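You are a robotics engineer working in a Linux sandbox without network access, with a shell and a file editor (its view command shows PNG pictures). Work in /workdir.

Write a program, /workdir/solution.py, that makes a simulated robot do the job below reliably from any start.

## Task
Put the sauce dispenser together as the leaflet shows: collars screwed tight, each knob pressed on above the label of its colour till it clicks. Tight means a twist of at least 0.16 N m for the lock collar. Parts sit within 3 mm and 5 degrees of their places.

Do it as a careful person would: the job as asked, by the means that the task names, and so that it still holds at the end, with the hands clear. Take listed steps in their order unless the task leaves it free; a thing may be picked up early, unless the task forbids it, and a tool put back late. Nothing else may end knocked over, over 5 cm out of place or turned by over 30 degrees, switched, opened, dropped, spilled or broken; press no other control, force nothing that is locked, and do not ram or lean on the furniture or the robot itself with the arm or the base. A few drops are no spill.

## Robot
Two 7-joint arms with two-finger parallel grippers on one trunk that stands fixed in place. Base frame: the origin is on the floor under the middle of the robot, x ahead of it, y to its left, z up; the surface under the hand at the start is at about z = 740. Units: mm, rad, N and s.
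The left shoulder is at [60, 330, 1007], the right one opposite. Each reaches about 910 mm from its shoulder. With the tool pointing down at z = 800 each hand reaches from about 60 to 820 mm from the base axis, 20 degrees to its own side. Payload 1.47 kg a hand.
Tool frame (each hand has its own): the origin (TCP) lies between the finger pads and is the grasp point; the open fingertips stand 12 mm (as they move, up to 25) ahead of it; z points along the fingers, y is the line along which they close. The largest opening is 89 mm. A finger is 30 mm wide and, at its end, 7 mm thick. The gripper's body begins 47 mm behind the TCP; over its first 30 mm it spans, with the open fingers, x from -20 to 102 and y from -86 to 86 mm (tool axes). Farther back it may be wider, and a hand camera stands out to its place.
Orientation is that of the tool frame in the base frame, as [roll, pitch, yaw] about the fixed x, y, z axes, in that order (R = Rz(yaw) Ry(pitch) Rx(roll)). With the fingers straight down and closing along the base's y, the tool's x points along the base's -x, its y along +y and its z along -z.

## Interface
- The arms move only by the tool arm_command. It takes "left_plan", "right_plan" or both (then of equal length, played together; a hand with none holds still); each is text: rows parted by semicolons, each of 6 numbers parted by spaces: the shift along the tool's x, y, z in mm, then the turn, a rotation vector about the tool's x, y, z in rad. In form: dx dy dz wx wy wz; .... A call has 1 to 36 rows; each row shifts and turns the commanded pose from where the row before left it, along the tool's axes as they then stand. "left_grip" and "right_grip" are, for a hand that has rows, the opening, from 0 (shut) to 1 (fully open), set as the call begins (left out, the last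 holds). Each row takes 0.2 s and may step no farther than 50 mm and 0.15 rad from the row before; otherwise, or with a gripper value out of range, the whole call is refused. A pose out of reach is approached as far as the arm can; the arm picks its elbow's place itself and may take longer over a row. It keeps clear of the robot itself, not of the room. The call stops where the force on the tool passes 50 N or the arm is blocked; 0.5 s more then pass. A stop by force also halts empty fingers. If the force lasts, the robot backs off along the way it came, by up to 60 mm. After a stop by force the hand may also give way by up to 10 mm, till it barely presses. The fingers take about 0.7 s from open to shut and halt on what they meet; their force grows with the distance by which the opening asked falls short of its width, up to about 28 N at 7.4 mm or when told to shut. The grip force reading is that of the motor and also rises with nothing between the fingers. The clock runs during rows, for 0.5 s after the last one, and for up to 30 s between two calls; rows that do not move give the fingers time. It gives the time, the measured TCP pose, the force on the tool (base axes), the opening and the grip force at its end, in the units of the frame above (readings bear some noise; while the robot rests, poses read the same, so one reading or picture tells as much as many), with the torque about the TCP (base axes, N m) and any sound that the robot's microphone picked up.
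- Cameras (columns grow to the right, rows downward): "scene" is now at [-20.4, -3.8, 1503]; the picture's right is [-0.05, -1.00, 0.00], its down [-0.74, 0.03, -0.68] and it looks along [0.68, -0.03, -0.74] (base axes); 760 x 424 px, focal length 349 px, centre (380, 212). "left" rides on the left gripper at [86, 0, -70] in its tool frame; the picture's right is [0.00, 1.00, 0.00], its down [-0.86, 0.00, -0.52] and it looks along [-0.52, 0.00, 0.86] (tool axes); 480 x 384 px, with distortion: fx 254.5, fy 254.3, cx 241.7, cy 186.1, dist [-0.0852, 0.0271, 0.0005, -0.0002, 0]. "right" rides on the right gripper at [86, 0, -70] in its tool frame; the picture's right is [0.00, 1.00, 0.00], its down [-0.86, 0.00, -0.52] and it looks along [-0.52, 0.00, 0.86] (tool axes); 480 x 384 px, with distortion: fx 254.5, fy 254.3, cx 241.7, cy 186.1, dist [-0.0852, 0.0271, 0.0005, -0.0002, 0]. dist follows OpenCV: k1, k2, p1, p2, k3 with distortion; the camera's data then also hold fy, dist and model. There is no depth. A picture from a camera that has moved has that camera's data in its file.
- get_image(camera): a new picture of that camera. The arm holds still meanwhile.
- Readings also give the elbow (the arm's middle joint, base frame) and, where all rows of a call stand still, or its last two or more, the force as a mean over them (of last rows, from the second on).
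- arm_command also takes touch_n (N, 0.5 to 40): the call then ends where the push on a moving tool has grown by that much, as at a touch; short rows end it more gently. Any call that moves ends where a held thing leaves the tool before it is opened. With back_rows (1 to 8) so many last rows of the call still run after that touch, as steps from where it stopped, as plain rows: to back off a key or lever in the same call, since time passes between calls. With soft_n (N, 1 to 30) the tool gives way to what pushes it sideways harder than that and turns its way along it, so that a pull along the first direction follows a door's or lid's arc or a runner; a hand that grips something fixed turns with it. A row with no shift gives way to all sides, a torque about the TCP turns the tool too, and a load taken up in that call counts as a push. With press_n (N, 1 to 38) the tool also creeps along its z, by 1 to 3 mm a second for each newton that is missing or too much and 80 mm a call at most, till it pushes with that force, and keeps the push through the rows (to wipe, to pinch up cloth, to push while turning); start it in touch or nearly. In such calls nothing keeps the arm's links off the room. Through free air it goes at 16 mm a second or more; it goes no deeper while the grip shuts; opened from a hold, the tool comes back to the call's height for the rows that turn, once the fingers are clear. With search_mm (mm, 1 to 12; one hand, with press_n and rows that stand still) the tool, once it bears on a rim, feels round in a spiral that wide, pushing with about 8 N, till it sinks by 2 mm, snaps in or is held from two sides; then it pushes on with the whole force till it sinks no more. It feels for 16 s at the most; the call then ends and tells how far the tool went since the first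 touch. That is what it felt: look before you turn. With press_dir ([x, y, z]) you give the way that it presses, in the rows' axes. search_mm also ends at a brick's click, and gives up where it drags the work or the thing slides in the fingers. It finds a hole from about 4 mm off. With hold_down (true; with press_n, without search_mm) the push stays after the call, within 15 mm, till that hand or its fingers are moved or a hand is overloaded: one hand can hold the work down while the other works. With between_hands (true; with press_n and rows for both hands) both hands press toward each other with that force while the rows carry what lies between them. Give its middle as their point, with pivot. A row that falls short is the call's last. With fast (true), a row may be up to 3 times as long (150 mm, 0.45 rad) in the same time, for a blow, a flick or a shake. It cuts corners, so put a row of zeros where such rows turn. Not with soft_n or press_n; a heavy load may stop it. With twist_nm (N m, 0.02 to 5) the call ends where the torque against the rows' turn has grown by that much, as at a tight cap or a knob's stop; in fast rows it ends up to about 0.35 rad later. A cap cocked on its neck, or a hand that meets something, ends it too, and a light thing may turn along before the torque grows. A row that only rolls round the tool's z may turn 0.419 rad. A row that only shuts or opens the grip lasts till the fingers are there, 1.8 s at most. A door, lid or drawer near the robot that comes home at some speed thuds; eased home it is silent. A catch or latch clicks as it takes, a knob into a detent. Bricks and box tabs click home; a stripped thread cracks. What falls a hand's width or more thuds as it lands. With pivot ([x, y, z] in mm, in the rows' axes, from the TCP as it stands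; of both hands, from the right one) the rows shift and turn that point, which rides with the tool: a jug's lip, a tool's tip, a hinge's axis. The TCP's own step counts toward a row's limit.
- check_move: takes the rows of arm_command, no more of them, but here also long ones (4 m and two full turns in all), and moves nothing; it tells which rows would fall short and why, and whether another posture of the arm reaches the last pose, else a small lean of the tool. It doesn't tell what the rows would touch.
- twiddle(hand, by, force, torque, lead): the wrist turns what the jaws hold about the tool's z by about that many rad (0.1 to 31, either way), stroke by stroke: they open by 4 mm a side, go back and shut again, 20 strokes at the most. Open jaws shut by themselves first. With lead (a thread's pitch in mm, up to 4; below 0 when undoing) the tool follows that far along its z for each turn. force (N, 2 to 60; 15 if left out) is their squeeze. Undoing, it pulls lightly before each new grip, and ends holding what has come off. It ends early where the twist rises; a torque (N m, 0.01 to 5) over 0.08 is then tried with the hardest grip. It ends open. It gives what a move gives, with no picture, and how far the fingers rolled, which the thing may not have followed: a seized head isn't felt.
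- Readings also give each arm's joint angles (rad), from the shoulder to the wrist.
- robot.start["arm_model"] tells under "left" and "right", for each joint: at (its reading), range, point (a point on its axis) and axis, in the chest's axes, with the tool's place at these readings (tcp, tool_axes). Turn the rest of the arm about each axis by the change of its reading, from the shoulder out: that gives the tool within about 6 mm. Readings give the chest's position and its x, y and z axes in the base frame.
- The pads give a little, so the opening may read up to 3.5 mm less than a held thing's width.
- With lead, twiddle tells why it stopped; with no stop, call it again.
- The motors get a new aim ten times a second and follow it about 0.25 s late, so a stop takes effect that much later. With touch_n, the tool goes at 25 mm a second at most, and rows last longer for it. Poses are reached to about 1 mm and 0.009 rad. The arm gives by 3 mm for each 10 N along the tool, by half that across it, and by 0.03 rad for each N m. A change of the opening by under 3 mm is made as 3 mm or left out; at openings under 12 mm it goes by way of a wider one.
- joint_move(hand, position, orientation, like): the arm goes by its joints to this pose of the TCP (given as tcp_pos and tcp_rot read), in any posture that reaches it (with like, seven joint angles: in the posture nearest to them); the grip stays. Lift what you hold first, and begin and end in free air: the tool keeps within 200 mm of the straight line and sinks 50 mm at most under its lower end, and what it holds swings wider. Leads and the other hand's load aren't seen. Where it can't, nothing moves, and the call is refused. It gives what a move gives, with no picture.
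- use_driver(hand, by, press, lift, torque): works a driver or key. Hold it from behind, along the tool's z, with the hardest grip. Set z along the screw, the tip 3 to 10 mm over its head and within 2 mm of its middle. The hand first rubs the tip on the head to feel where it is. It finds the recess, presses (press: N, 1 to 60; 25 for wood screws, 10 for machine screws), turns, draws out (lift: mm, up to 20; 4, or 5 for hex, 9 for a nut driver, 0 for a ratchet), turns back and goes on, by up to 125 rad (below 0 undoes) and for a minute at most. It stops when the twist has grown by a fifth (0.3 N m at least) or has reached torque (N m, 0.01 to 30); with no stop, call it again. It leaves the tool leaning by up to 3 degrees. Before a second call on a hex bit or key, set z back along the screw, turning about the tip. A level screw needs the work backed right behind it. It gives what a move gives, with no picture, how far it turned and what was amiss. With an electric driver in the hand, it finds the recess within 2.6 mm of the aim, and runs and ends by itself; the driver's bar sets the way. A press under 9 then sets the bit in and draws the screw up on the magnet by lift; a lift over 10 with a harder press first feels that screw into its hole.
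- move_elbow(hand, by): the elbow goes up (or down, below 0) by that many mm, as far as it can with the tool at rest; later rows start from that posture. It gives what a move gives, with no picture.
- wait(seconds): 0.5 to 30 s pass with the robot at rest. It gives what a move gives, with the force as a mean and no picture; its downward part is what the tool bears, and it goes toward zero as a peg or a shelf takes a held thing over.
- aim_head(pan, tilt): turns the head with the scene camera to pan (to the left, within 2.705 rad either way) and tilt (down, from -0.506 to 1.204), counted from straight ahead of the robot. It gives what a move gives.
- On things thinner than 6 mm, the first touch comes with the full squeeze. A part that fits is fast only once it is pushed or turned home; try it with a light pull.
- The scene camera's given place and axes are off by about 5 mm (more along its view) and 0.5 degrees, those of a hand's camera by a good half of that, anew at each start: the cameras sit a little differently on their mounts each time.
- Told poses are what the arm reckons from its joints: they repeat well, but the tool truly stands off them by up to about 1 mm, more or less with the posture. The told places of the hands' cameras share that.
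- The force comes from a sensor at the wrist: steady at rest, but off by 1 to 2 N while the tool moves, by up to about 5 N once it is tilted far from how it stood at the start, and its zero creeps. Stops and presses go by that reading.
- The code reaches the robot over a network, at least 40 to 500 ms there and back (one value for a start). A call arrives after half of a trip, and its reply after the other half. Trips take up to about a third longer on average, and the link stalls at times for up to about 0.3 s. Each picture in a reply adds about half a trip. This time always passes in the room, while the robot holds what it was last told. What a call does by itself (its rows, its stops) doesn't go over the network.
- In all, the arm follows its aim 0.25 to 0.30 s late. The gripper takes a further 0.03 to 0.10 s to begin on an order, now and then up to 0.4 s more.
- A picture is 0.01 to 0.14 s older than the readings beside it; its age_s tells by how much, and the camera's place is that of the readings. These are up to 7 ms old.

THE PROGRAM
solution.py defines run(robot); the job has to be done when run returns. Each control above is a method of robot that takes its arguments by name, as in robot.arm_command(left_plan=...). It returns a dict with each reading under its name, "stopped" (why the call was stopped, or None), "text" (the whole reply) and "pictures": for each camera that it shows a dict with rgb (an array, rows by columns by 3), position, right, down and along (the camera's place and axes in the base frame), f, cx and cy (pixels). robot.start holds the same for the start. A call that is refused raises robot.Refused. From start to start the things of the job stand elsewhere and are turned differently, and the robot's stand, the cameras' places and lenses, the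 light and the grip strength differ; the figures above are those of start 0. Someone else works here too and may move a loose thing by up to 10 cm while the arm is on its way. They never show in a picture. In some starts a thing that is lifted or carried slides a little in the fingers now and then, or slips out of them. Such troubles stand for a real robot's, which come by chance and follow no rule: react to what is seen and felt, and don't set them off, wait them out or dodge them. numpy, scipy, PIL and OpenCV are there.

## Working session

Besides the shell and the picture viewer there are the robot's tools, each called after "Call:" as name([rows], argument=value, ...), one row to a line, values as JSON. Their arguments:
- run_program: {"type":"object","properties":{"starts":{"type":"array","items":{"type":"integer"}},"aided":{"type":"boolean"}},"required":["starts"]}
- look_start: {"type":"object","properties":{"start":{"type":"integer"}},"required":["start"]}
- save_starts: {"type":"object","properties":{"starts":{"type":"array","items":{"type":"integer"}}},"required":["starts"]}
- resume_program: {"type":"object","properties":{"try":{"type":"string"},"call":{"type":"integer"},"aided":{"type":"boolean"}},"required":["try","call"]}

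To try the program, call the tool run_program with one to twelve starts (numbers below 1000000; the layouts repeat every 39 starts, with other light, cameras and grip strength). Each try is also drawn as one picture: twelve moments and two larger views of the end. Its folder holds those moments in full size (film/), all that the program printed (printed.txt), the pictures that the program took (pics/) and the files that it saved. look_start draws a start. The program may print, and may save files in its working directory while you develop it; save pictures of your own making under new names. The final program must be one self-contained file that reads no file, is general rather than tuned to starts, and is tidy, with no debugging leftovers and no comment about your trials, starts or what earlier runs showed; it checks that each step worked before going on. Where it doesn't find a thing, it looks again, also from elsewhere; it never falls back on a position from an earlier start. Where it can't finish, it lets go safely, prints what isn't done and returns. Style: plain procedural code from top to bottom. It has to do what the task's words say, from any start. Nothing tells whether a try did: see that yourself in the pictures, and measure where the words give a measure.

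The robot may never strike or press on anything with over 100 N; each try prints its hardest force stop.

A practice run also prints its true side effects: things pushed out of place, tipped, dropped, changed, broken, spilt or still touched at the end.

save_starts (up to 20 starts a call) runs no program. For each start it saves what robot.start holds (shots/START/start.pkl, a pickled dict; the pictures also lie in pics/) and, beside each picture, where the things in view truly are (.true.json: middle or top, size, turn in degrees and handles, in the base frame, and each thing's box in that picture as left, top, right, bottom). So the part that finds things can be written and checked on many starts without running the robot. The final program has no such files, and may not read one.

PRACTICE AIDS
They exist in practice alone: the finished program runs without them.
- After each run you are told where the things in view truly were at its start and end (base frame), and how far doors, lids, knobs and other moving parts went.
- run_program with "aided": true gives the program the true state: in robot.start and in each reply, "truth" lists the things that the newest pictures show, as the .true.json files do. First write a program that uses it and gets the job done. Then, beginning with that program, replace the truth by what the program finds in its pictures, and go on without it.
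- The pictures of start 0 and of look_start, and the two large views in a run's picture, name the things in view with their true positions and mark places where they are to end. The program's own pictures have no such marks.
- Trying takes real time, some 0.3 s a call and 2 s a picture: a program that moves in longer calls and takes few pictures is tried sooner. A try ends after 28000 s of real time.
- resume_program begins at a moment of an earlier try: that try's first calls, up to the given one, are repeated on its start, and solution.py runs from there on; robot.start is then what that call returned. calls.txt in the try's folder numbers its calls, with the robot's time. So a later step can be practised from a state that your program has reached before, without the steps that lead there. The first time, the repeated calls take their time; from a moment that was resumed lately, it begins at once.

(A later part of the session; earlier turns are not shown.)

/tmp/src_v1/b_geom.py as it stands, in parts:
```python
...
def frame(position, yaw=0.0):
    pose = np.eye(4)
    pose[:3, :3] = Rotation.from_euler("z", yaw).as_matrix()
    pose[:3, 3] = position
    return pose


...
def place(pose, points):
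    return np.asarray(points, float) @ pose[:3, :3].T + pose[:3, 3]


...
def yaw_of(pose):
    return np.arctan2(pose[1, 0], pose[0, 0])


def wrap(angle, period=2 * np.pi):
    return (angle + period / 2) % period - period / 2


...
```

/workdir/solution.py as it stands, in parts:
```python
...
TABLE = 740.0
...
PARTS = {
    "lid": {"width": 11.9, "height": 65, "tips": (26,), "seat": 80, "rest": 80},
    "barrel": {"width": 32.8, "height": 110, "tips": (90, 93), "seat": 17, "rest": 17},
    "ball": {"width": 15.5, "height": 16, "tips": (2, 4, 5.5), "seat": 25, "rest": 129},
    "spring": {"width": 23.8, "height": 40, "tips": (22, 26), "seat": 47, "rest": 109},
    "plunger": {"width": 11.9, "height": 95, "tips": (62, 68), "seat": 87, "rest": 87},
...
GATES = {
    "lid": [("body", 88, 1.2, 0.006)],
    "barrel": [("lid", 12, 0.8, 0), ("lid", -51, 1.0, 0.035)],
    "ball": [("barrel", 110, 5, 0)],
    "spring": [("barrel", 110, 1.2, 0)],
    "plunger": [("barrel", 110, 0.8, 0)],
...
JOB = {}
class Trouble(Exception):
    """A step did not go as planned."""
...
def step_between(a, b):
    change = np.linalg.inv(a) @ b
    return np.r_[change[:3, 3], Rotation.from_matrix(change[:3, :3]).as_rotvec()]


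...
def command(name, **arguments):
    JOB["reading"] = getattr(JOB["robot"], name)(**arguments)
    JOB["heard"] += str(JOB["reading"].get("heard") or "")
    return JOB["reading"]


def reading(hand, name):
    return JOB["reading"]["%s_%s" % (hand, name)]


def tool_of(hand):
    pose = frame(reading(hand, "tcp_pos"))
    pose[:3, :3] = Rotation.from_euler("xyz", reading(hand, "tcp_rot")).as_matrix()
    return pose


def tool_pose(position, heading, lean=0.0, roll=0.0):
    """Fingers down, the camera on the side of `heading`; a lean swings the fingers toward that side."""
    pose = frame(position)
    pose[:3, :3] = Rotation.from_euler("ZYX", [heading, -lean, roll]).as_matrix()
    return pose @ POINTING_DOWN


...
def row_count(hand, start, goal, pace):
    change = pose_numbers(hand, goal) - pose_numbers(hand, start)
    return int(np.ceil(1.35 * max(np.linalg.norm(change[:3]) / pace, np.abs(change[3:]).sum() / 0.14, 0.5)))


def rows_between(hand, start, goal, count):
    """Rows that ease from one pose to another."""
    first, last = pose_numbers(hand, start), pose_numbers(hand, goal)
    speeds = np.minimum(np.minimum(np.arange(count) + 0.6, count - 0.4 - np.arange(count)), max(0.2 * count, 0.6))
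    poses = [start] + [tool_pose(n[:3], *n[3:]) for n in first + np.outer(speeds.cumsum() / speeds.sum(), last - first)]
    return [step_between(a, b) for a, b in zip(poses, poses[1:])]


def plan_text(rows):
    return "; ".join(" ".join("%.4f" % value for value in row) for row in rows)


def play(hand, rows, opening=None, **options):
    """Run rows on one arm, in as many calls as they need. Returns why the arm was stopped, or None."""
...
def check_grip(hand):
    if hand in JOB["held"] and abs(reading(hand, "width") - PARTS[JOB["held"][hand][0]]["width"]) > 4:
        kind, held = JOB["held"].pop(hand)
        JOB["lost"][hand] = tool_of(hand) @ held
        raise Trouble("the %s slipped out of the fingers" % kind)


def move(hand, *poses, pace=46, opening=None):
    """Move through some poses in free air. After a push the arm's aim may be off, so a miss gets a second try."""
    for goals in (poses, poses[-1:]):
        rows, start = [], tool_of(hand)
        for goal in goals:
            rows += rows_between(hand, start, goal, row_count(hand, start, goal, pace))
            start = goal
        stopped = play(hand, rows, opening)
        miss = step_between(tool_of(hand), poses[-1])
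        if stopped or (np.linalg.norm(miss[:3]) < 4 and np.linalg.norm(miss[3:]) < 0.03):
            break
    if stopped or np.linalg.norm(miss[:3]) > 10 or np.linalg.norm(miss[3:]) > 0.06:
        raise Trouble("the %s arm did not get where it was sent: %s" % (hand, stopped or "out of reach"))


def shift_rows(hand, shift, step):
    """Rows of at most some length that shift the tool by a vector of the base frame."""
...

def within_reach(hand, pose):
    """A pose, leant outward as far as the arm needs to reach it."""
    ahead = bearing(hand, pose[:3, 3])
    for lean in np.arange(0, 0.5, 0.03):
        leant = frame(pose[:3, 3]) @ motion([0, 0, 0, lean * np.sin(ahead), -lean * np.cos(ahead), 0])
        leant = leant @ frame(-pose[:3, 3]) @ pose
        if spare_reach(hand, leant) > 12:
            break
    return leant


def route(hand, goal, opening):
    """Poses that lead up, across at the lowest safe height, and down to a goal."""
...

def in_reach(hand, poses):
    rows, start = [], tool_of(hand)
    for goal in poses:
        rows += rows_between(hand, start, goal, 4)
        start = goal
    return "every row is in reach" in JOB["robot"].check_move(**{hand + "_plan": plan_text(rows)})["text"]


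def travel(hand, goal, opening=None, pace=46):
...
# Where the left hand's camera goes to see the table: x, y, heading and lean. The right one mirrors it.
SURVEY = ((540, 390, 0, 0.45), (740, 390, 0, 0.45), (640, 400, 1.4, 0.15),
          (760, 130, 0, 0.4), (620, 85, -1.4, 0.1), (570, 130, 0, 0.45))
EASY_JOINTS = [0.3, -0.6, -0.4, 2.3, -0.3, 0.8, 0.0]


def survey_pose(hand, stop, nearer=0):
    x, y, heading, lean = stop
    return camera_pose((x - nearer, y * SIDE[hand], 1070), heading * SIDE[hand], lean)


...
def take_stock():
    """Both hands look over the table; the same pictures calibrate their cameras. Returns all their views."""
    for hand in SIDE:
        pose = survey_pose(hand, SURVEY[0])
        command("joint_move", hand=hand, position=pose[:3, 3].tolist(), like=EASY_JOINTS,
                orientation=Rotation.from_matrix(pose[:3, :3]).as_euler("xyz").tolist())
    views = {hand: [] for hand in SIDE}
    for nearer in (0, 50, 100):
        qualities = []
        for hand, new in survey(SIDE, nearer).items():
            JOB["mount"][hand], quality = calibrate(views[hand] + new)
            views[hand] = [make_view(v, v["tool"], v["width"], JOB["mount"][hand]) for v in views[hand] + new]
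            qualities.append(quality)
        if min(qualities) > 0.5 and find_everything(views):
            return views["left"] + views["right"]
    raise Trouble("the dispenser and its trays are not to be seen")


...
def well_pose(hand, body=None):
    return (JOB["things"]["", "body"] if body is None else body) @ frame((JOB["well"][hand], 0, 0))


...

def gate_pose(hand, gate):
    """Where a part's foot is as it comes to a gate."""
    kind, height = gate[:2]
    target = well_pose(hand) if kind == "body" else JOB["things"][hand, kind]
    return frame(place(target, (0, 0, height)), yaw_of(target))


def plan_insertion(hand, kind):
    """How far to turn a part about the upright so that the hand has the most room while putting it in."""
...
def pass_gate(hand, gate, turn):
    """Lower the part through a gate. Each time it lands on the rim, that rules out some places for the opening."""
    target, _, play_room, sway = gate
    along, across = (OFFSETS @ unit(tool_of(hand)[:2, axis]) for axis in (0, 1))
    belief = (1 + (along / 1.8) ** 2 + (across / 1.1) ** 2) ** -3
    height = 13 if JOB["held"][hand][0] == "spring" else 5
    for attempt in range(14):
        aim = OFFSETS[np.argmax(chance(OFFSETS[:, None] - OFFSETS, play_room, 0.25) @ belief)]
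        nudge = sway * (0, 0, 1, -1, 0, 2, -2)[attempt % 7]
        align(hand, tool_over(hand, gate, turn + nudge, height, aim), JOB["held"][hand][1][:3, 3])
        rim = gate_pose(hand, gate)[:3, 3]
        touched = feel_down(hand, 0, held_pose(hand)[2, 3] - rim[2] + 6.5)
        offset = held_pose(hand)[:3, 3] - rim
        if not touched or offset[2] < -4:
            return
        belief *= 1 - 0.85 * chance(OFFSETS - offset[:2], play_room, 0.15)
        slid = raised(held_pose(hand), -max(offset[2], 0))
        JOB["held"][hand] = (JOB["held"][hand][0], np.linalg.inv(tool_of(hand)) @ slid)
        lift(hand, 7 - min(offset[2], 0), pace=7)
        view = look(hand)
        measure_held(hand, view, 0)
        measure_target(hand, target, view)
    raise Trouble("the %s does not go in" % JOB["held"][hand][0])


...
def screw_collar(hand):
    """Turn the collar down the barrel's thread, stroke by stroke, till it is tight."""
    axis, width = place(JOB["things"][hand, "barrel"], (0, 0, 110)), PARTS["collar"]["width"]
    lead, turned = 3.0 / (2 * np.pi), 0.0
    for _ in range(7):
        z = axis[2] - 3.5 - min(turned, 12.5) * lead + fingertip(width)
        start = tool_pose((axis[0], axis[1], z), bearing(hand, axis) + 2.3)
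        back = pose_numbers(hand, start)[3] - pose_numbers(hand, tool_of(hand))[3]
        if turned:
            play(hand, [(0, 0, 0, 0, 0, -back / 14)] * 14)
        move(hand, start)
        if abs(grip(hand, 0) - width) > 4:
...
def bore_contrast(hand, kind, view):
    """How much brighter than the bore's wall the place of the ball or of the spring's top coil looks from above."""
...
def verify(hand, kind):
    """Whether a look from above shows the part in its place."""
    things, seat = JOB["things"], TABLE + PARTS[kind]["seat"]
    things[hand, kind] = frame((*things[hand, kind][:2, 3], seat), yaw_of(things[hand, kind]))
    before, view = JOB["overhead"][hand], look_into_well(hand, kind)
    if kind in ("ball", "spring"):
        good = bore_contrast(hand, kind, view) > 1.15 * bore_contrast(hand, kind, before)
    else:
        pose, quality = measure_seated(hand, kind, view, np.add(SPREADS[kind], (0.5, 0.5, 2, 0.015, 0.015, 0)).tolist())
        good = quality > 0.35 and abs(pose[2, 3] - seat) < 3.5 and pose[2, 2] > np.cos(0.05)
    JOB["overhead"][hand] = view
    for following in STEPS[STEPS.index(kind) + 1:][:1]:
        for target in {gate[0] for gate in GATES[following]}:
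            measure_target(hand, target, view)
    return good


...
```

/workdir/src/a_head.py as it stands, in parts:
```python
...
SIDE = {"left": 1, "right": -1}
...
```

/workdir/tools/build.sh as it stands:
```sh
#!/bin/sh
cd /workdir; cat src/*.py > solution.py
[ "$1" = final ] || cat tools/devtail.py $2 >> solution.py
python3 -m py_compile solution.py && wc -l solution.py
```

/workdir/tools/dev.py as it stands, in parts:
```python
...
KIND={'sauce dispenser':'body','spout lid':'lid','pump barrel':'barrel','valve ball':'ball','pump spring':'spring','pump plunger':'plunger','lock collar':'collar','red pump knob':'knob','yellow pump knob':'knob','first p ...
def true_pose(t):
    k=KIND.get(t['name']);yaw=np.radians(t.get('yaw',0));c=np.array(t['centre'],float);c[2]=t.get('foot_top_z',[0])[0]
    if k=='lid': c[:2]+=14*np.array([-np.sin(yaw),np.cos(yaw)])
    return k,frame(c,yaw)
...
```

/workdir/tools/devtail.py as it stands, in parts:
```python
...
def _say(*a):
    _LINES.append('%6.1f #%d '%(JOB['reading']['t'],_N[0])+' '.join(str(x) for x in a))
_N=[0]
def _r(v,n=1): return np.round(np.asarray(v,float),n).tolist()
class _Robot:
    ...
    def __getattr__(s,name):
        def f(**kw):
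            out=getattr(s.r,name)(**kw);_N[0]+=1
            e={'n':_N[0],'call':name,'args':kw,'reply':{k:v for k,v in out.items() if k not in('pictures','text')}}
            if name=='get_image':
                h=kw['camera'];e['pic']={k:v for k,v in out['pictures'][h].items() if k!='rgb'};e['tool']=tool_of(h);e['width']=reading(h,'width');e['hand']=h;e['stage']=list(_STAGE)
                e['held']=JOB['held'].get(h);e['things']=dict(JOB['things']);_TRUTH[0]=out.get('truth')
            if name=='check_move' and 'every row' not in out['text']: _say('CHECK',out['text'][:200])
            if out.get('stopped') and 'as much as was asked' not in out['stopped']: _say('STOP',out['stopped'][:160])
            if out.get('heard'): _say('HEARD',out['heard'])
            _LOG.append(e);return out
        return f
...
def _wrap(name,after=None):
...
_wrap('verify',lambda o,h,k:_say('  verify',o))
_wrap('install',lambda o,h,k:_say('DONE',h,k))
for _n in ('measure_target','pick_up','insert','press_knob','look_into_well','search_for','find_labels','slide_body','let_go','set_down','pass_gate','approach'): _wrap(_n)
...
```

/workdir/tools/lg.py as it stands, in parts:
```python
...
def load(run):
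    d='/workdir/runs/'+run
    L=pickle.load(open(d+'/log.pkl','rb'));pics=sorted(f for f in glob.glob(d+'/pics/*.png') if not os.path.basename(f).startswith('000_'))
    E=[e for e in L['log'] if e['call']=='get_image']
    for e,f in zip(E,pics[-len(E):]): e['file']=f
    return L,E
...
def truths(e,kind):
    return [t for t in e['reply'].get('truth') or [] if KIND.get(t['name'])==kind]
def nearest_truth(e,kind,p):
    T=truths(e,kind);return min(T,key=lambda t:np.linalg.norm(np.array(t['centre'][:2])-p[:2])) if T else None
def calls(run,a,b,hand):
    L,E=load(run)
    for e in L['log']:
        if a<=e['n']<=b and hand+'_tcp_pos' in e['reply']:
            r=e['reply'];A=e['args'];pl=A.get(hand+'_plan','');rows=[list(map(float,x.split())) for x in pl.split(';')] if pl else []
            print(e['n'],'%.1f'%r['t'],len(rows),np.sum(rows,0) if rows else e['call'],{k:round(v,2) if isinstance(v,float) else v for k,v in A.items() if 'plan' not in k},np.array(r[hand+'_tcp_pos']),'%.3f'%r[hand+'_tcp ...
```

```bash
cd /workdir; cat > /tmp/a.py <<'E'
exec(open('/workdir/tools/lg.py').read())
L,E=load('017_start3')
for e in E:
    if e['n']>=56:
        print(e['n'],e['hand'],[(KIND[t['name']],t['centre'],t['tilt']) for t in e['reply']['truth'] if KIND.get(t['name']) in (('plunger','spring','barrel') if e['n']>136 else ('lid',)) and (t['centre'][1]>-40 if e['n']>136 else t['centre'][1]<-100)]) if e['n']>136 or e['n'] in(58,81) else 0
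calls('017_start3',61,64,'right')
calls('017_start3',143,163,'left')
E
python3 /tmp/a.py | cut -c1-200
```

```text
58 right [('lid', [714.0, -381.0, 777.0], 0)]
81 right [('lid', [653.0, -380.0, 777.0], 0)]
140 left [('barrel', [774.0, 91.0, 799.0], 0), ('spring', [614.0, 99.0, 764.0], 0), ('plunger', [672.0, 72.0, 791.0], 0), ('barrel', [480.0, -27.0, 812.0], 0)]
154 left [('barrel', [739.0, 202.0, 799.0], 0), ('spring', [611.0, 100.0, 764.0], 0), ('plunger', [654.0, 122.0, 754.0], 95), ('barrel', [480.0, -27.0, 812.0], 0)]
61 127.4 2 [0. 0. 0. 0. 0. 0.] {'right_grip': 0.0} [ 670.8 -381.5  794.5] 0.016 F [ 0.  -0.9 -0.1] T-0.06 w 12.0  
62 128.9 4 [ -0.1   -0.01 -35.     0.     0.     0.  ] {} [ 670.5 -381.   829.4] 0.016 F [-0.4 -0.3 -2.6] T-0.01 w 12.0  
63 130.6 23 [-367.54 -120.81  -71.12    0.01    0.01    1.85] {} [ 668.5 -374.5  926.9] -0.008 F [-0.3  0.  -0.5] T0.00 w 0.0 stopped in row 6 (right hand): 
64 132.6 6 [-163.46   16.46  -72.98    0.01    0.45   -0.01] {'right_grip': 1.0} [ 492.9 -389.6  969.7] -0.002 F [-0.1 -0.3 -0.3] T0.01 w 88.8  
143 256.8 2 [0. 0. 0. 0. 0. 0.] {'left_grip': 0.0} [766.2  92.2 856.4] -0.319 F [-0.1  0.4  0.4] T0.00 w 31.2  
144 258.3 4 [  6.92  -0.23 -34.31   0.     0.     0.  ] {} [766.1  92.1 891.9] -0.319 F [-0.1  0.4 -0.1] T0.00 w 31.2  
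145 263.3 27 [ 81.35 182.55 -65.04  -0.5    0.04   1.76] {} [ 627.8  -23.8 1017.2] -1.826 F [-0.1  0.2 -0.1] T0.02 w 31.2  
146 264.4 4 [24.92 18.76 54.12 -0.1  -0.02  0.32] {} [ 621.4  -28.5 1007.2] -1.892 F [ 0.   0.2 -0.1] T0.01 w 31.2  
147 265.4 22 [-173.08 -174.79   83.41    0.3    -0.05   -1.53] {} [ 621.7  -27.2 1010.5] -1.892 F [ 0.   0.3 -0.1] T0.01 w 31.2  
148 269.3 16 [-174.52 -172.18   86.45    0.3    -0.05   -1.53] {} [731.5 204.1 891. ] -0.328 F [-0.4 -0.1 -0.2] T0.01 w 31.2  
149 274.4 24 [-8.22  0.07 41.19  0.    0.    0.  ] {'touch_n': 4} [731.9 203.9 856.9] -0.330 F [-0.1  0.3  0.8] T0.00 w 31.2 stopped in row 22 (left hand): 
150 275.7 2 [0. 0. 0. 0. 0. 0.] {'left_grip': 0.48} [731.9 203.9 856.9] -0.330 F [-0.1  0.3  0.4] T0.01 w 42.8  
151 277.0 3 [  7.91  -0.06 -39.21   0.     0.     0.  ] {} [731.9 203.9 896.6] -0.330 F [-0.2  0.1  0.4] T0.02 w 42.8  
153 278.8 4 [ 7.95  0.24 -0.87  0.01 -0.2  -0.14] {'left_grip': 0.56} [739.4 202.5 899.4] -0.185 F [0.4 0.1 0.4] T0.01 w 49.6  
155 280.0 1 [-0.26  0.9  13.44  0.   -0.    0.  ] {} [739.2 201.  885.4] -0.187 F [-0.1  0.2  0.5] T0.02 w 49.6  
156 281.9 6 [ 0.14  0.04 27.44  0.    0.    0.  ] {'touch_n': 5} [738.7 201.2 857.6] -0.187 F [-0.3 -0.1  0.4] T0.02 w 49.6  
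157 283.4 2 [0. 0. 0. 0. 0. 0.] {'left_grip': 0.0} [738.6 200.9 858.1] -0.187 F [-0.1  0.2  0.2] T0.02 w 32.4  
158 285.0 4 [ -0.18   0.02 -35.     0.     0.     0.  ] {} [739.  201.  892.8] -0.187 F [-0.2 -0.2 -0.2] T0.01 w 32.4  
159 289.8 27 [139.32 223.51 -75.64  -0.16   0.05   1.82] {} [ 628.7    7.4 1017.2] -1.552 F [-0.1  0.2 -0.4] T0.00 w 32.4  
160 290.7 6 [68.14 23.94 47.52 -0.06 -0.04  0.46] {} [ 627.8    4.4 1014.8] -1.578 F [0.  0.1 0. ] T0.01 w 32.4  
161 296.0 22 [ -98.21 -192.01  119.26    0.11   -0.09   -1.38] {} [738.6 203.6 892.9] -0.183 F [-0.2  0.5  0.4] T0.02 w 0.0 stopped in row 22 (left hand): 
162 299.5 13 [-353.29 -231.26 -117.38    0.02    0.21   -0.18] {} [399.6 469.7 979.5] -0.003 F [0.1 0.  0.2] T0.00 w 0.0  
163 300.4 0 arm_command {} [399.9 469.9 979.4] -0.003 F [0.1 0.2 0.6] T0.00 w 0.0  
```

View /workdir/runs/017_start12/film.png

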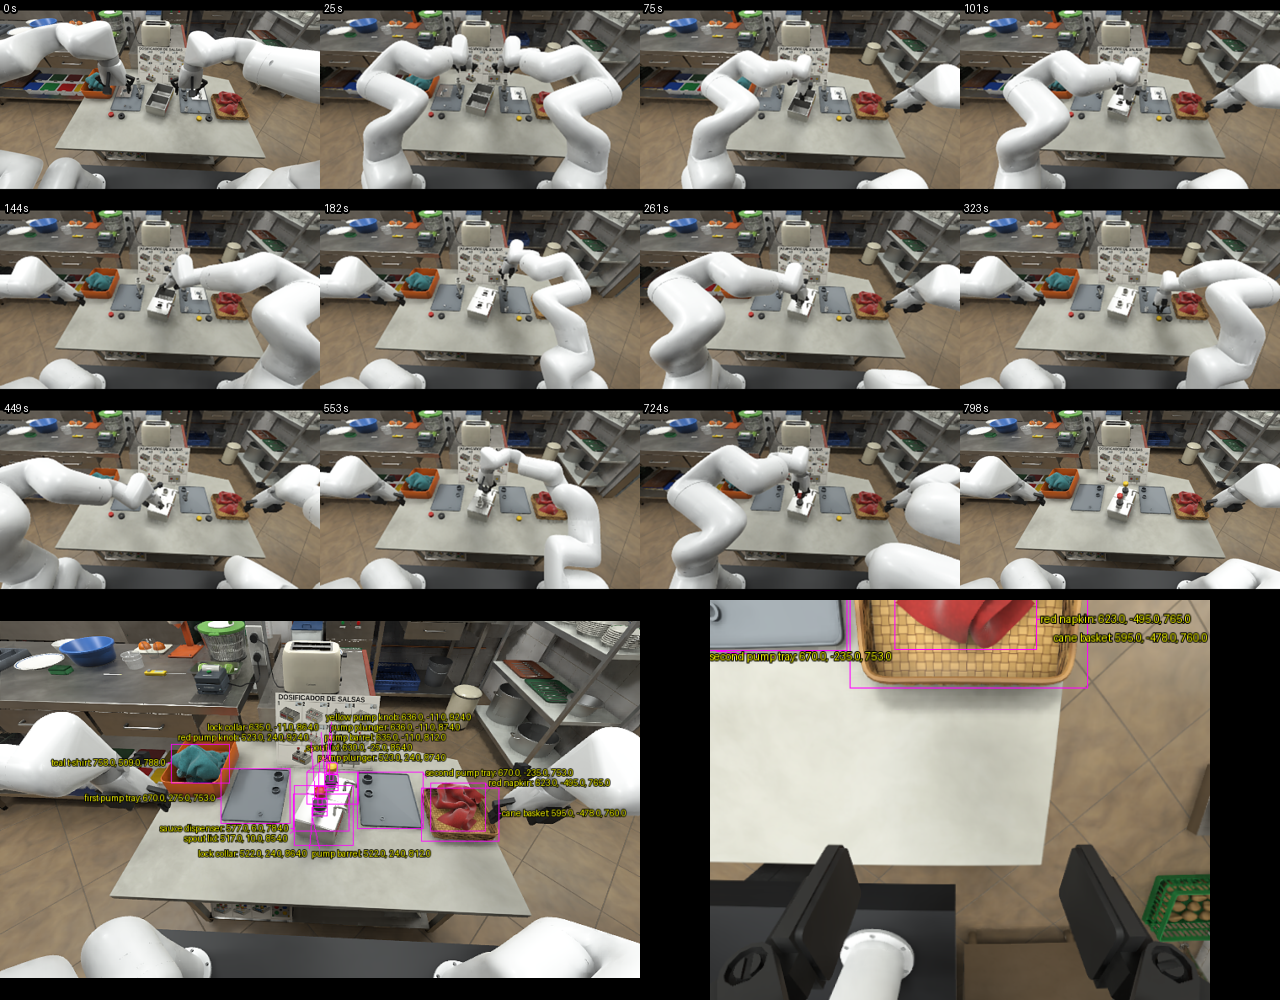

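```bash
cd /workdir; cat > /tmp/a.py <<'E'
exec(open('/workdir/tools/lg.py').read())
for run in ('017_start2','017_start10','017_start12','016_start1'):
  L,E=load(run);print(run)
  for h in SIDE:
    last=None
    for e in E:
        st=e['stage']
        if e['hand']!=h or not st or st[-1][0]!='look_into_well': continue
        B=truths(e,'body')
        if not B: continue
        body=true_pose(B[0])[1];kind=st[-1][2];th=e['things'];p=th[h,'lid'][:3,3]
        x=60*np.sign(place(np.linalg.inv(body),p)[0]);W=np.linalg.inv(body@frame((x,0,0)));We=np.linalg.inv(th['','body']@frame((x,0,0)))
        o=[]
        for k in('lid','barrel'):
            t=nearest_truth(e,k,p)
            if t and (h,k) in th and t['centre'][2]>805:
                T=W@true_pose(t)[1];Te=We@th[h,k];per=np.pi/2 if k=='barrel' else 2*np.pi
                o.append('%s true %s %.0f est %s %.1f'%(k,T[:2,3].round(1),np.degrees(wrap(yaw_of(T),per)),Te[:2,3].round(1),np.degrees(wrap(yaw_of(Te),per))))
        print('  ',h[0],kind.ljust(8),' | '.join(o),B[0]['centre'][:2],B[0]['yaw']) if kind in('lid','barrel','plunger','collar','knob') else 0
E
python3 /tmp/a.py | cut -c1-200
```

```text
017_start2
   l lid      lid true [-0.2  0.8] 0 est [-0.6  0.6] -0.1 [554.0, -80.0] -94.0
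   l barrel   lid true [0.8 0.8] 0 est [ 1.5 -0.8] 0.2 | barrel true [0.7 1.9] 0 est [ 1.9 -0.5] 0.1 [554.0, -80.0] -94.0
   l plunger  lid true [0.8 0.8] 0 est [ 1.5 -0.8] 0.2 | barrel true [1.7 1.9] 0 est [2.4 0.7] 0.2 [554.0, -80.0] -94.0
   l collar   lid true [0.  0.8] -1 est [ 1.5 -0.8] 0.2 | barrel true [-0.3  2.8] -1 est [2.  0.6] -0.2 [554.0, -80.0] -94.0
   l knob     lid true [0.  0.8] -1 est [ 1.5 -0.8] 0.2 | barrel true [-0.3  2.8] -1 est [2.  0.6] -0.2 [554.0, -80.0] -94.0
   r lid      lid true [-0.9  0.1] 0 est [0.3 0.2] -0.1 [554.0, -80.0] -94.0
   r barrel   lid true [-0.9  0.1] 0 est [ 0.2 -0.3] -0.4 | barrel true [-0.9  1.1] 0 est [ 0.8 -0.2] -0.4 [554.0, -80.0] -94.0
   r plunger  lid true [-1.   1.1] 0 est [ 0.2 -0.3] -0.4 | barrel true [-1.   2.1] 0 est [0.9 0.7] 0.0 [554.0, -80.0] -94.0
   r collar   lid true [-0.7  1.1] -1 est [ 0.2 -0.3] -0.4 | barrel true [-0.9  1.1] -1 est [0.7 0.5] 0.0 [554.0, -80.0] -94.0
   r knob     lid true [-0.7  1.1] -1 est [ 0.2 -0.3] -0.4 | barrel true [-0.9  1.1] -1 est [0.7 0.5] 0.0 [554.0, -80.0] -94.0
017_start10
   l lid      lid true [0. 0.] 0 est [-0.5  0.5] 0.1 [582.0, -119.0] 0.0
   l barrel   lid true [ 1. -1.] 0 est [ 1.  -1.5] -0.1 | barrel true [ 1. -1.] -1 est [ 1.3 -1.6] -0.1 [582.0, -119.0] 0.0
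   l plunger  lid true [ 1. -1.] 0 est [ 1.  -1.5] -0.1 | barrel true [ 1. -2.] -1 est [ 1.1 -2.7] -0.6 [582.0, -119.0] 0.0
   l collar   lid true [ 0.2 -1. ] -1 est [ 1.  -1.5] -0.1 | barrel true [ 1. -1.] 0 est [ 1.4 -3. ] -0.9 [582.0, -119.0] 0.0
   l knob     lid true [ 0.2 -1. ] -1 est [ 1.  -1.5] -0.1 | barrel true [ 1. -1.] 0 est [ 1.4 -3. ] -0.9 [582.0, -119.0] 0.0
   r lid      lid true [-1.  0.] 0 est [-0.   0.3] 0.3 [582.0, -119.0] 0.0
   r barrel   lid true [0. 0.] 0 est [ 0.4 -0.4] 0.4 | barrel true [0. 1.] 0 est [ 0.3 -0.3] 0.5 [582.0, -119.0] 0.0
   r plunger  lid true [0. 0.] 0 est [ 0.4 -0.4] 0.4 | barrel true [0. 1.] 0 est [ 1.6 -0.1] 0.7 [582.0, -119.0] 0.0
   r collar   lid true [ 0.2 -0. ] -1 est [ 0.4 -0.4] 0.4 | barrel true [0. 2.] -1 est [1.9 0.1] 0.4 [582.0, -119.0] 0.0
   r knob     lid true [ 0.2 -0. ] -1 est [ 0.4 -0.4] 0.4 | barrel true [0. 2.] -1 est [1.9 0.1] 0.4 [582.0, -119.0] 0.0
017_start12
   l lid      lid true [1.5 0.3] 0 est [-0.2  1.6] 0.2 [577.0, 6.0] -17.0
   l barrel   lid true [1.5 0.3] 0 est [1.7 0.7] -0.2 | barrel true [2.4 0.2] 0 est [1.2 0.6] -0.3 [577.0, 6.0] -17.0
   l plunger  lid true [1.5 0.3] 0 est [1.7 0.7] -0.2 | barrel true [2.4 0.2] 0 est [1.6 0.7] -0.8 [577.0, 6.0] -17.0
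   l collar   lid true [1.5 0.3] 0 est [1.7 0.7] -0.2 | barrel true [2.1 1.1] 1 est [1.6 0.9] -0.0 [577.0, 6.0] -17.0
   l knob     lid true [1.5 0.3] 0 est [1.7 0.7] -0.2 | barrel true [2.1 1.1] 1 est [1.6 0.9] -0.0 [577.0, 6.0] -17.0
   r lid      lid true [-0.2 -1.1] 1 est [ 0.6 -0.3] 0.0 [577.0, 6.0] -17.0
   r barrel   lid true [0.7 0.1] 0 est [ 0.9 -0.7] 0.2 | barrel true [1.4 1. ] 1 est [1.6 0. ] 0.3 [577.0, 6.0] -17.0
   r plunger  lid true [0.7 0.1] 0 est [ 0.9 -0.7] 0.2 | barrel true [1.4 1. ] 0 est [ 0.7 -0.3] -0.3 [577.0, 6.0] -17.0
   r collar   lid true [-0.  -0.2] -1 est [ 0.9 -0.7] 0.2 | barrel true [0.4 0.7] -1 est [ 1.2 -0.1] -0.4 [577.0, 6.0] -17.0
   r knob     lid true [-0.  -0.2] -1 est [ 0.9 -0.7] 0.2 | barrel true [0.4 0.7] -1 est [ 1.2 -0.1] -0.4 [577.0, 6.0] -17.0
016_start1
   l lid      lid true [ 0.5 -0.4] 0 est [-0.2  0. ] 0.2 [532.0, -30.0] -142.0
   l barrel   lid true [0.3 1. ] 0 est [-0.3  0.6] 0.3 | barrel true [0.8 0.6] -1 est [-0.   0.6] 0.1 [532.0, -30.0] -142.0
   l plunger  lid true [0.3 1. ] 0 est [-0.3  0.6] 0.3 | barrel true [1.4 1.4] 0 est [1.  0.6] -0.0 [532.0, -30.0] -142.0
   l collar   lid true [0.2 0.2] -2 est [-0.3  0.6] 0.3 | barrel true [0.  1.2] -2 est [0.6 1.1] 0.8 [532.0, -30.0] -142.0
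   r lid      lid true [-1.1 -1.6] 0 est [ 0.  -0.3] -0.1 [532.0, -30.0] -142.0
   r barrel   lid true [-1.9 -0.9] 0 est [-0.1 -1.1] -0.1 | barrel true [-2.2 -0.7] -1 est [-0.5 -1.4] -0.3 [532.0, -30.0] -142.0
   r plunger  lid true [-1.9 -0.9] 0 est [-0.1 -1.1] -0.1 | barrel true [-2.2 -0.7] -1 est [-0.8 -0.8] -0.9 [532.0, -30.0] -142.0
   r collar   lid true [-0.9 -1.6] -1 est [-0.1 -1.1] -0.1 | barrel true [-1.4 -1.4] 1 est [-0.8 -1. ] -0.6 [532.0, -30.0] -142.0
```

```bash
cd /workdir; cat > tools/stats.py <<'E'
import sys,glob,re,numpy as np,collections
np.set_printoptions(precision=2,suppress=True,linewidth=200)
files=[f for p in sys.argv[1:] for f in sorted(glob.glob(f'/workdir/runs/{p}_start*/log.txt'))]
Q=collections.defaultdict(list);Er=collections.defaultdict(list);pokes=collections.defaultdict(list);bore=collections.defaultdict(list);dur=collections.defaultdict(list);misc=collections.defaultdict(list)
for f in files:
    n=0;t0=None;b=[]
    for l in open(f):
        w=l.split()
        if w[2]=='GRASP' and t0 is None: t0=float(w[0])
        if w[2] in('loose','held','seated'):
            Q[w[2],w[3]].append(float(w[5]));m=re.search(r'err (\[.*?\])',l)
            if m: Er[w[2],w[3]].append(eval(m.group(1)))
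        if w[2]=='held': n+=1
        if w[2]=='bore': b.append(float(w[4]))
        if w[2]=='screwed': misc['screwed'].append(float(w[3]))
        if w[2]=='DONE':
            pokes[w[4]].append(n-1-(w[4] in('barrel','collar')));n=0
            if t0: dur[w[4]].append(float(w[0])-t0)
            t0=None
            if len(b)>=2: bore[w[4]].append((b[-2],b[-1]))
            b=[]
for k in sorted(Q):
    e=np.array(Er[k]) if Er[k] else np.zeros((1,3))
    print(k,len(Q[k]),'q',np.percentile(Q[k],[0,10,50]),'rms',np.sqrt((e**2).mean(0)),'z range',e[:,2].min(),e[:,2].max())
for k in pokes: print(k,'pokes',pokes[k],'median s %.0f'%np.median(dur[k]))
for k in bore: print(k,' '.join('%.2f/%.2f'%x for x in bore[k]))
for k in misc: print(k,np.array(misc[k]))
E
python3 tools/stats.py 017
```

```text
('held', 'ball') 12 q [0.27 0.35 0.46] rms [0.64 1.49 0.62] z range -0.7 1.4
('held', 'barrel') 32 q [0.38 0.42 0.54] rms [0.55 0.74 0.59] z range -1.2 1.5
('held', 'collar') 18 q [0.22 0.24 0.46] rms [0.6  0.68 0.97] z range -1.4 1.6
('held', 'knob') 6 q [0.33 0.34 0.34] rms [0.35 0.6  1.1 ] z range -2.4 0.8
('held', 'lid') 23 q [0.66 0.67 0.74] rms [0.51 0.99 0.69] z range -1.4 1.4
('held', 'plunger') 8 q [0.35 0.4  0.45] rms [0.56 0.51 1.2 ] z range -1.0 1.6
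('held', 'spring') 10 q [0.38 0.43 0.52] rms [0.58 0.61 0.58] z range -0.5 1.2
('loose', 'ball') 13 q [0.27 0.36 0.46] rms [1.25 0.82 0.06] z range -0.1 0.1
('loose', 'barrel') 17 q [0.61 0.64 0.66] rms [0.39 0.65 0.42] z range -0.5 1.2
('loose', 'collar') 8 q [0.58 0.61 0.65] rms [0.33 0.62 0.78] z range 0.6 1.0
('loose', 'knob') 6 q [0.75 0.76 0.78] rms [0.53 0.79 0.4 ] z range 0.2 0.6
('loose', 'lid') 17 q [0.75 0.79 0.8 ] rms [1.08 0.5  0.73] z range -1.0 -0.2
('loose', 'plunger') 9 q [0.49 0.55 0.64] rms [0.56 0.55 0.47] z range 0.3 0.8
('loose', 'spring') 32 q [0.38 0.47 0.56] rms [0.65 0.67 0.08] z range -0.2 0.1
('seated', 'barrel') 101 q [0.34 0.65 0.74] rms [0.43 0.63 1.92] z range -13.0 1.7
('seated', 'body') 23 q [0.82 0.84 0.89] rms [1.15 0.78 1.06] z range -2.0 0.5
('seated', 'collar') 6 q [0.54 0.55 0.58] rms [0.47 0.36 0.84] z range -0.2 1.2
('seated', 'knob') 6 q [0.91 0.91 0.92] rms [0.48 0.47 0.6 ] z range -0.8 0.9
('seated', 'lid') 64 q [0.68 0.73 0.78] rms [0.63 0.48 1.18] z range -2.1 0.5
('seated', 'plunger') 35 q [0.59 0.64 0.94] rms [0.44 0.58 0.91] z range 0.5 1.4
lid pokes [0, 2, 0, 0, 2, 0, 0, 0, 0, 3, 0, 0, 0, 0, 0, 0] median s 34
barrel pokes [0, 0, 0, 0, 0, 1, 0, 0, 0, 0, 0, 1, 0, 0, 0] median s 42
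ball pokes [0, 0, 0, 0, 0, 0, 0, 0, 0, 0, 0, 0] median s 27
spring pokes [0, 0, 0, 0, 0, 0, 0, 0, 0, 0] median s 29
plunger pokes [0, 0, 0, 0, 0, 0, 0, 0] median s 33
collar pokes [0, 0, 0, 0, 0, 0] median s 93
knob pokes [0, 0, 0, 0, 0, 0] median s 43
ball 0.75/0.37 0.78/0.30 0.75/0.35 0.78/0.29 0.82/0.25 0.80/0.35 0.86/0.38 0.75/0.28 0.83/0.33 0.85/0.31 1.44/0.63 0.86/0.46
spring 1.09/0.76 1.14/0.80 1.02/0.77 1.13/0.74 1.03/0.75 1.04/0.74 1.08/0.77 1.02/0.78 1.17/0.84 1.35/0.92
screwed [12.5  12.49 12.51 12.5  12.52 12.54 12.62]
```

```bash
cd /workdir; cat > tools/ed.py <<'E'
import re
def sub(path,a,b):
    path='/workdir/'+path;s=open(path).read();assert s.count(a)==1,(path,a[:80],s.count(a));open(path,'w').write(s.replace(a,b))
def put(path,name,text):
    """replace a top-level function by text"""
    path='/workdir/'+path;s=open(path).read()
    m=re.search(r'^def %s\(.*?(?=^\S|\Z)'%name,s,re.S|re.M) if 0 else None
    i=s.index('def %s('%name) if s.startswith('def %s('%name) else s.index('\ndef %s('%name)+1
    m=re.search(r'\n\n\n(?=\S)|\n*\Z',s[i:]);j=i+m.start()
    text=text.strip('\n')
    s=s[:i]+text+s[j:] if text else s[:i]+s[j:].lstrip('\n')
    open(path,'w').write(s.rstrip('\n')+'\n')
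A,B,C,D,E,F,G=['src/'+n+'.py' for n in('a_head','b_geom','c_models','d_see','e_find','f_move','g_task')]
E
python3 - <<'EOF'
exec(open('/workdir/tools/ed.py').read())
put(F,'move','''
def move(hand, *poses, pace=46, opening=None):
    """Move through some poses in free air. After a push the arm's aim may be a little off: that is made up for."""
    for goals in (poses, poses[-1:]):
        rows, start = [], tool_of(hand)
        for goal in goals:
            rows += rows_between(hand, start, goal, row_count(hand, start, goal, pace))
            start = goal
        stopped = play(hand, rows, opening)
        miss = step_between(tool_of(hand), poses[-1])
        miss = max(np.linalg.norm(miss[:3]), 150 * np.linalg.norm(miss[3:]))
        if stopped or not 4 < miss < 35:
            break
    if stopped or miss > 10:
        raise Trouble("the arm did not get where it was sent: %s" % (stopped or "out of reach"))
''')
put(F,'in_reach','''
def in_reach(hand, poses):
    rows, start = [], tool_of(hand)
    for goal in poses:
        rows += rows_between(hand, start, goal, min(row_count(hand, start, goal, 46), 9))
        start = goal
    return "every row is in reach" in JOB["robot"].check_move(**{hand + "_plan": plan_text(rows)})["text"]
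''')
put(F,'travel','''
def stops_to(hand, goal, opening=None):
    poses = route(hand, goal, opening or reading(hand, "width"))
    return [pose for pose, before in zip(poses, [tool_of(hand)] + poses) if abs(pose - before).max() > 0.02] or [goal]


def travel(hand, goal, opening=None, pace=46):
    """Go to a pose over everything that is in the way, with the other arm out of the way.

    The shoulder can wind itself up toward its stop as it goes; then the arm starts afresh from its parking posture.
    """
    other = "left" if hand == "right" else "right"
    if tool_of(other)[1, 3] * SIDE[other] < 440:
        park(other)
    if in_reach(hand, stops_to(hand, goal, opening)):
        move(hand, *stops_to(hand, goal, opening), pace=pace, opening=opening)
        if reading(hand, "joint angles")[0] < 2.0:
            return
    park(hand)
    if not in_reach(hand, stops_to(hand, goal, opening)):
        raise Trouble("the way is out of reach")
    move(hand, *stops_to(hand, goal, opening), pace=pace, opening=opening)
''')
put(F,'park','''
def take_posture(hand, pose, joints):
    command("joint_move", hand=hand, position=pose[:3, 3].tolist(), like=joints,
            orientation=Rotation.from_matrix(pose[:3, :3]).as_euler("xyz").tolist())
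    check_grip(hand)


def park(hand):
    """Hold a hand high and to the side, with the upper arm leaning forward."""
    pose = tool_pose((570, 470 * SIDE[hand], 1060), 0.0)
    move(hand, *stops_to(hand, pose))
    turn, lean = reading(hand, "joint angles")[:2]
    if lean < 0 or abs(turn) > 1.5:
        take_posture(hand, pose, [0.2, 0.3, -0.5, 1.5, 0.2, 1.4, -0.3])
''')
sub(G,'''SURVEY = ((540, 390, 0, 0.45), (740, 390, 0, 0.45), (640, 400, 1.4, 0.15),
          (760, 130, 0, 0.4), (620, 85, -1.4, 0.1), (570, 130, 0, 0.45))
EASY_JOINTS = [0.3, -0.6, -0.4, 2.3, -0.3, 0.8, 0.0]
''','''SURVEY = ((570, 130, 0, 0.45), (540, 390, 0, 0.45), (740, 390, 0, 0.45),
          (640, 400, 1.4, 0.15), (760, 130, 0, 0.4), (620, 85, -1.4, 0.1))
''')
sub(G,'''        pose = survey_pose(hand, SURVEY[0])
        command("joint_move", hand=hand, position=pose[:3, 3].tolist(), like=EASY_JOINTS,
                orientation=Rotation.from_matrix(pose[:3, :3]).as_euler("xyz").tolist())
''','''        take_posture(hand, survey_pose(hand, SURVEY[0]), [0.5, -0.2, -0.1, 2.3, -0.4, 0.6, 0.7])
''')
put(G,'gate_pose','''
def gate_pose(hand, gate):
    """Where a part's foot is as it comes to a gate."""
    kind, height = gate[:2]
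    target = well_pose(hand) if kind == "body" else JOB["things"][hand, kind]
    seat = 0 if kind == "body" else PARTS[kind]["seat"]
    return frame((*place(target, (0, 0, height))[:2], TABLE + seat + height), yaw_of(target))
''')
sub(G,'''        if not touched or offset[2] < -4:
            return
''','''        if not touched or offset[2] < -3.5:
            return
        if gate is GATES["collar"][-1]:
            # A collar that has met its thread would lift the barrel, so it feels its way without being lifted.
            play(hand, [np.zeros(6)] * 2, press_n=8, search_mm=3)
            return
''')
sub(G,'''    axis, width = place(JOB["things"][hand, "barrel"], (0, 0, 110)), PARTS["collar"]["width"]
''','''    axis, width = gate_pose(hand, GATES["collar"][-1])[:3, 3], PARTS["collar"]["width"]
    axis[:2] += np.clip(well_pose(hand)[:2, 3] - axis[:2], -1.2, 1.2)
''')
sub(G,"> 1.15 * bore_contrast(hand, kind, before)",'> {"ball": 1.35, "spring": 1.15}[kind] * bore_contrast(hand, kind, before)')
sub('tools/devtail.py',"_wrap('install',","_wrap('take_posture',lambda o,h,*a:_say('POSTURE',h,_r(reading(h,'joint angles'),2)) if _N[0]>3 else 0)\n_wrap('install',")
sub('tools/devtail.py',"if out.get('heard'): _say('HEARD',out['heard'])","if out.get('heard'): _say('HEARD',out['heard'])\n            if 'search_mm' in kw: _say('SEARCH',out['text'][:300])")
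EOF
tools/build.sh; python3 -m pyflakes solution.py 2>&1 | head -3
```

```text
1605 solution.py
python3.13: No module named pyflakes
```

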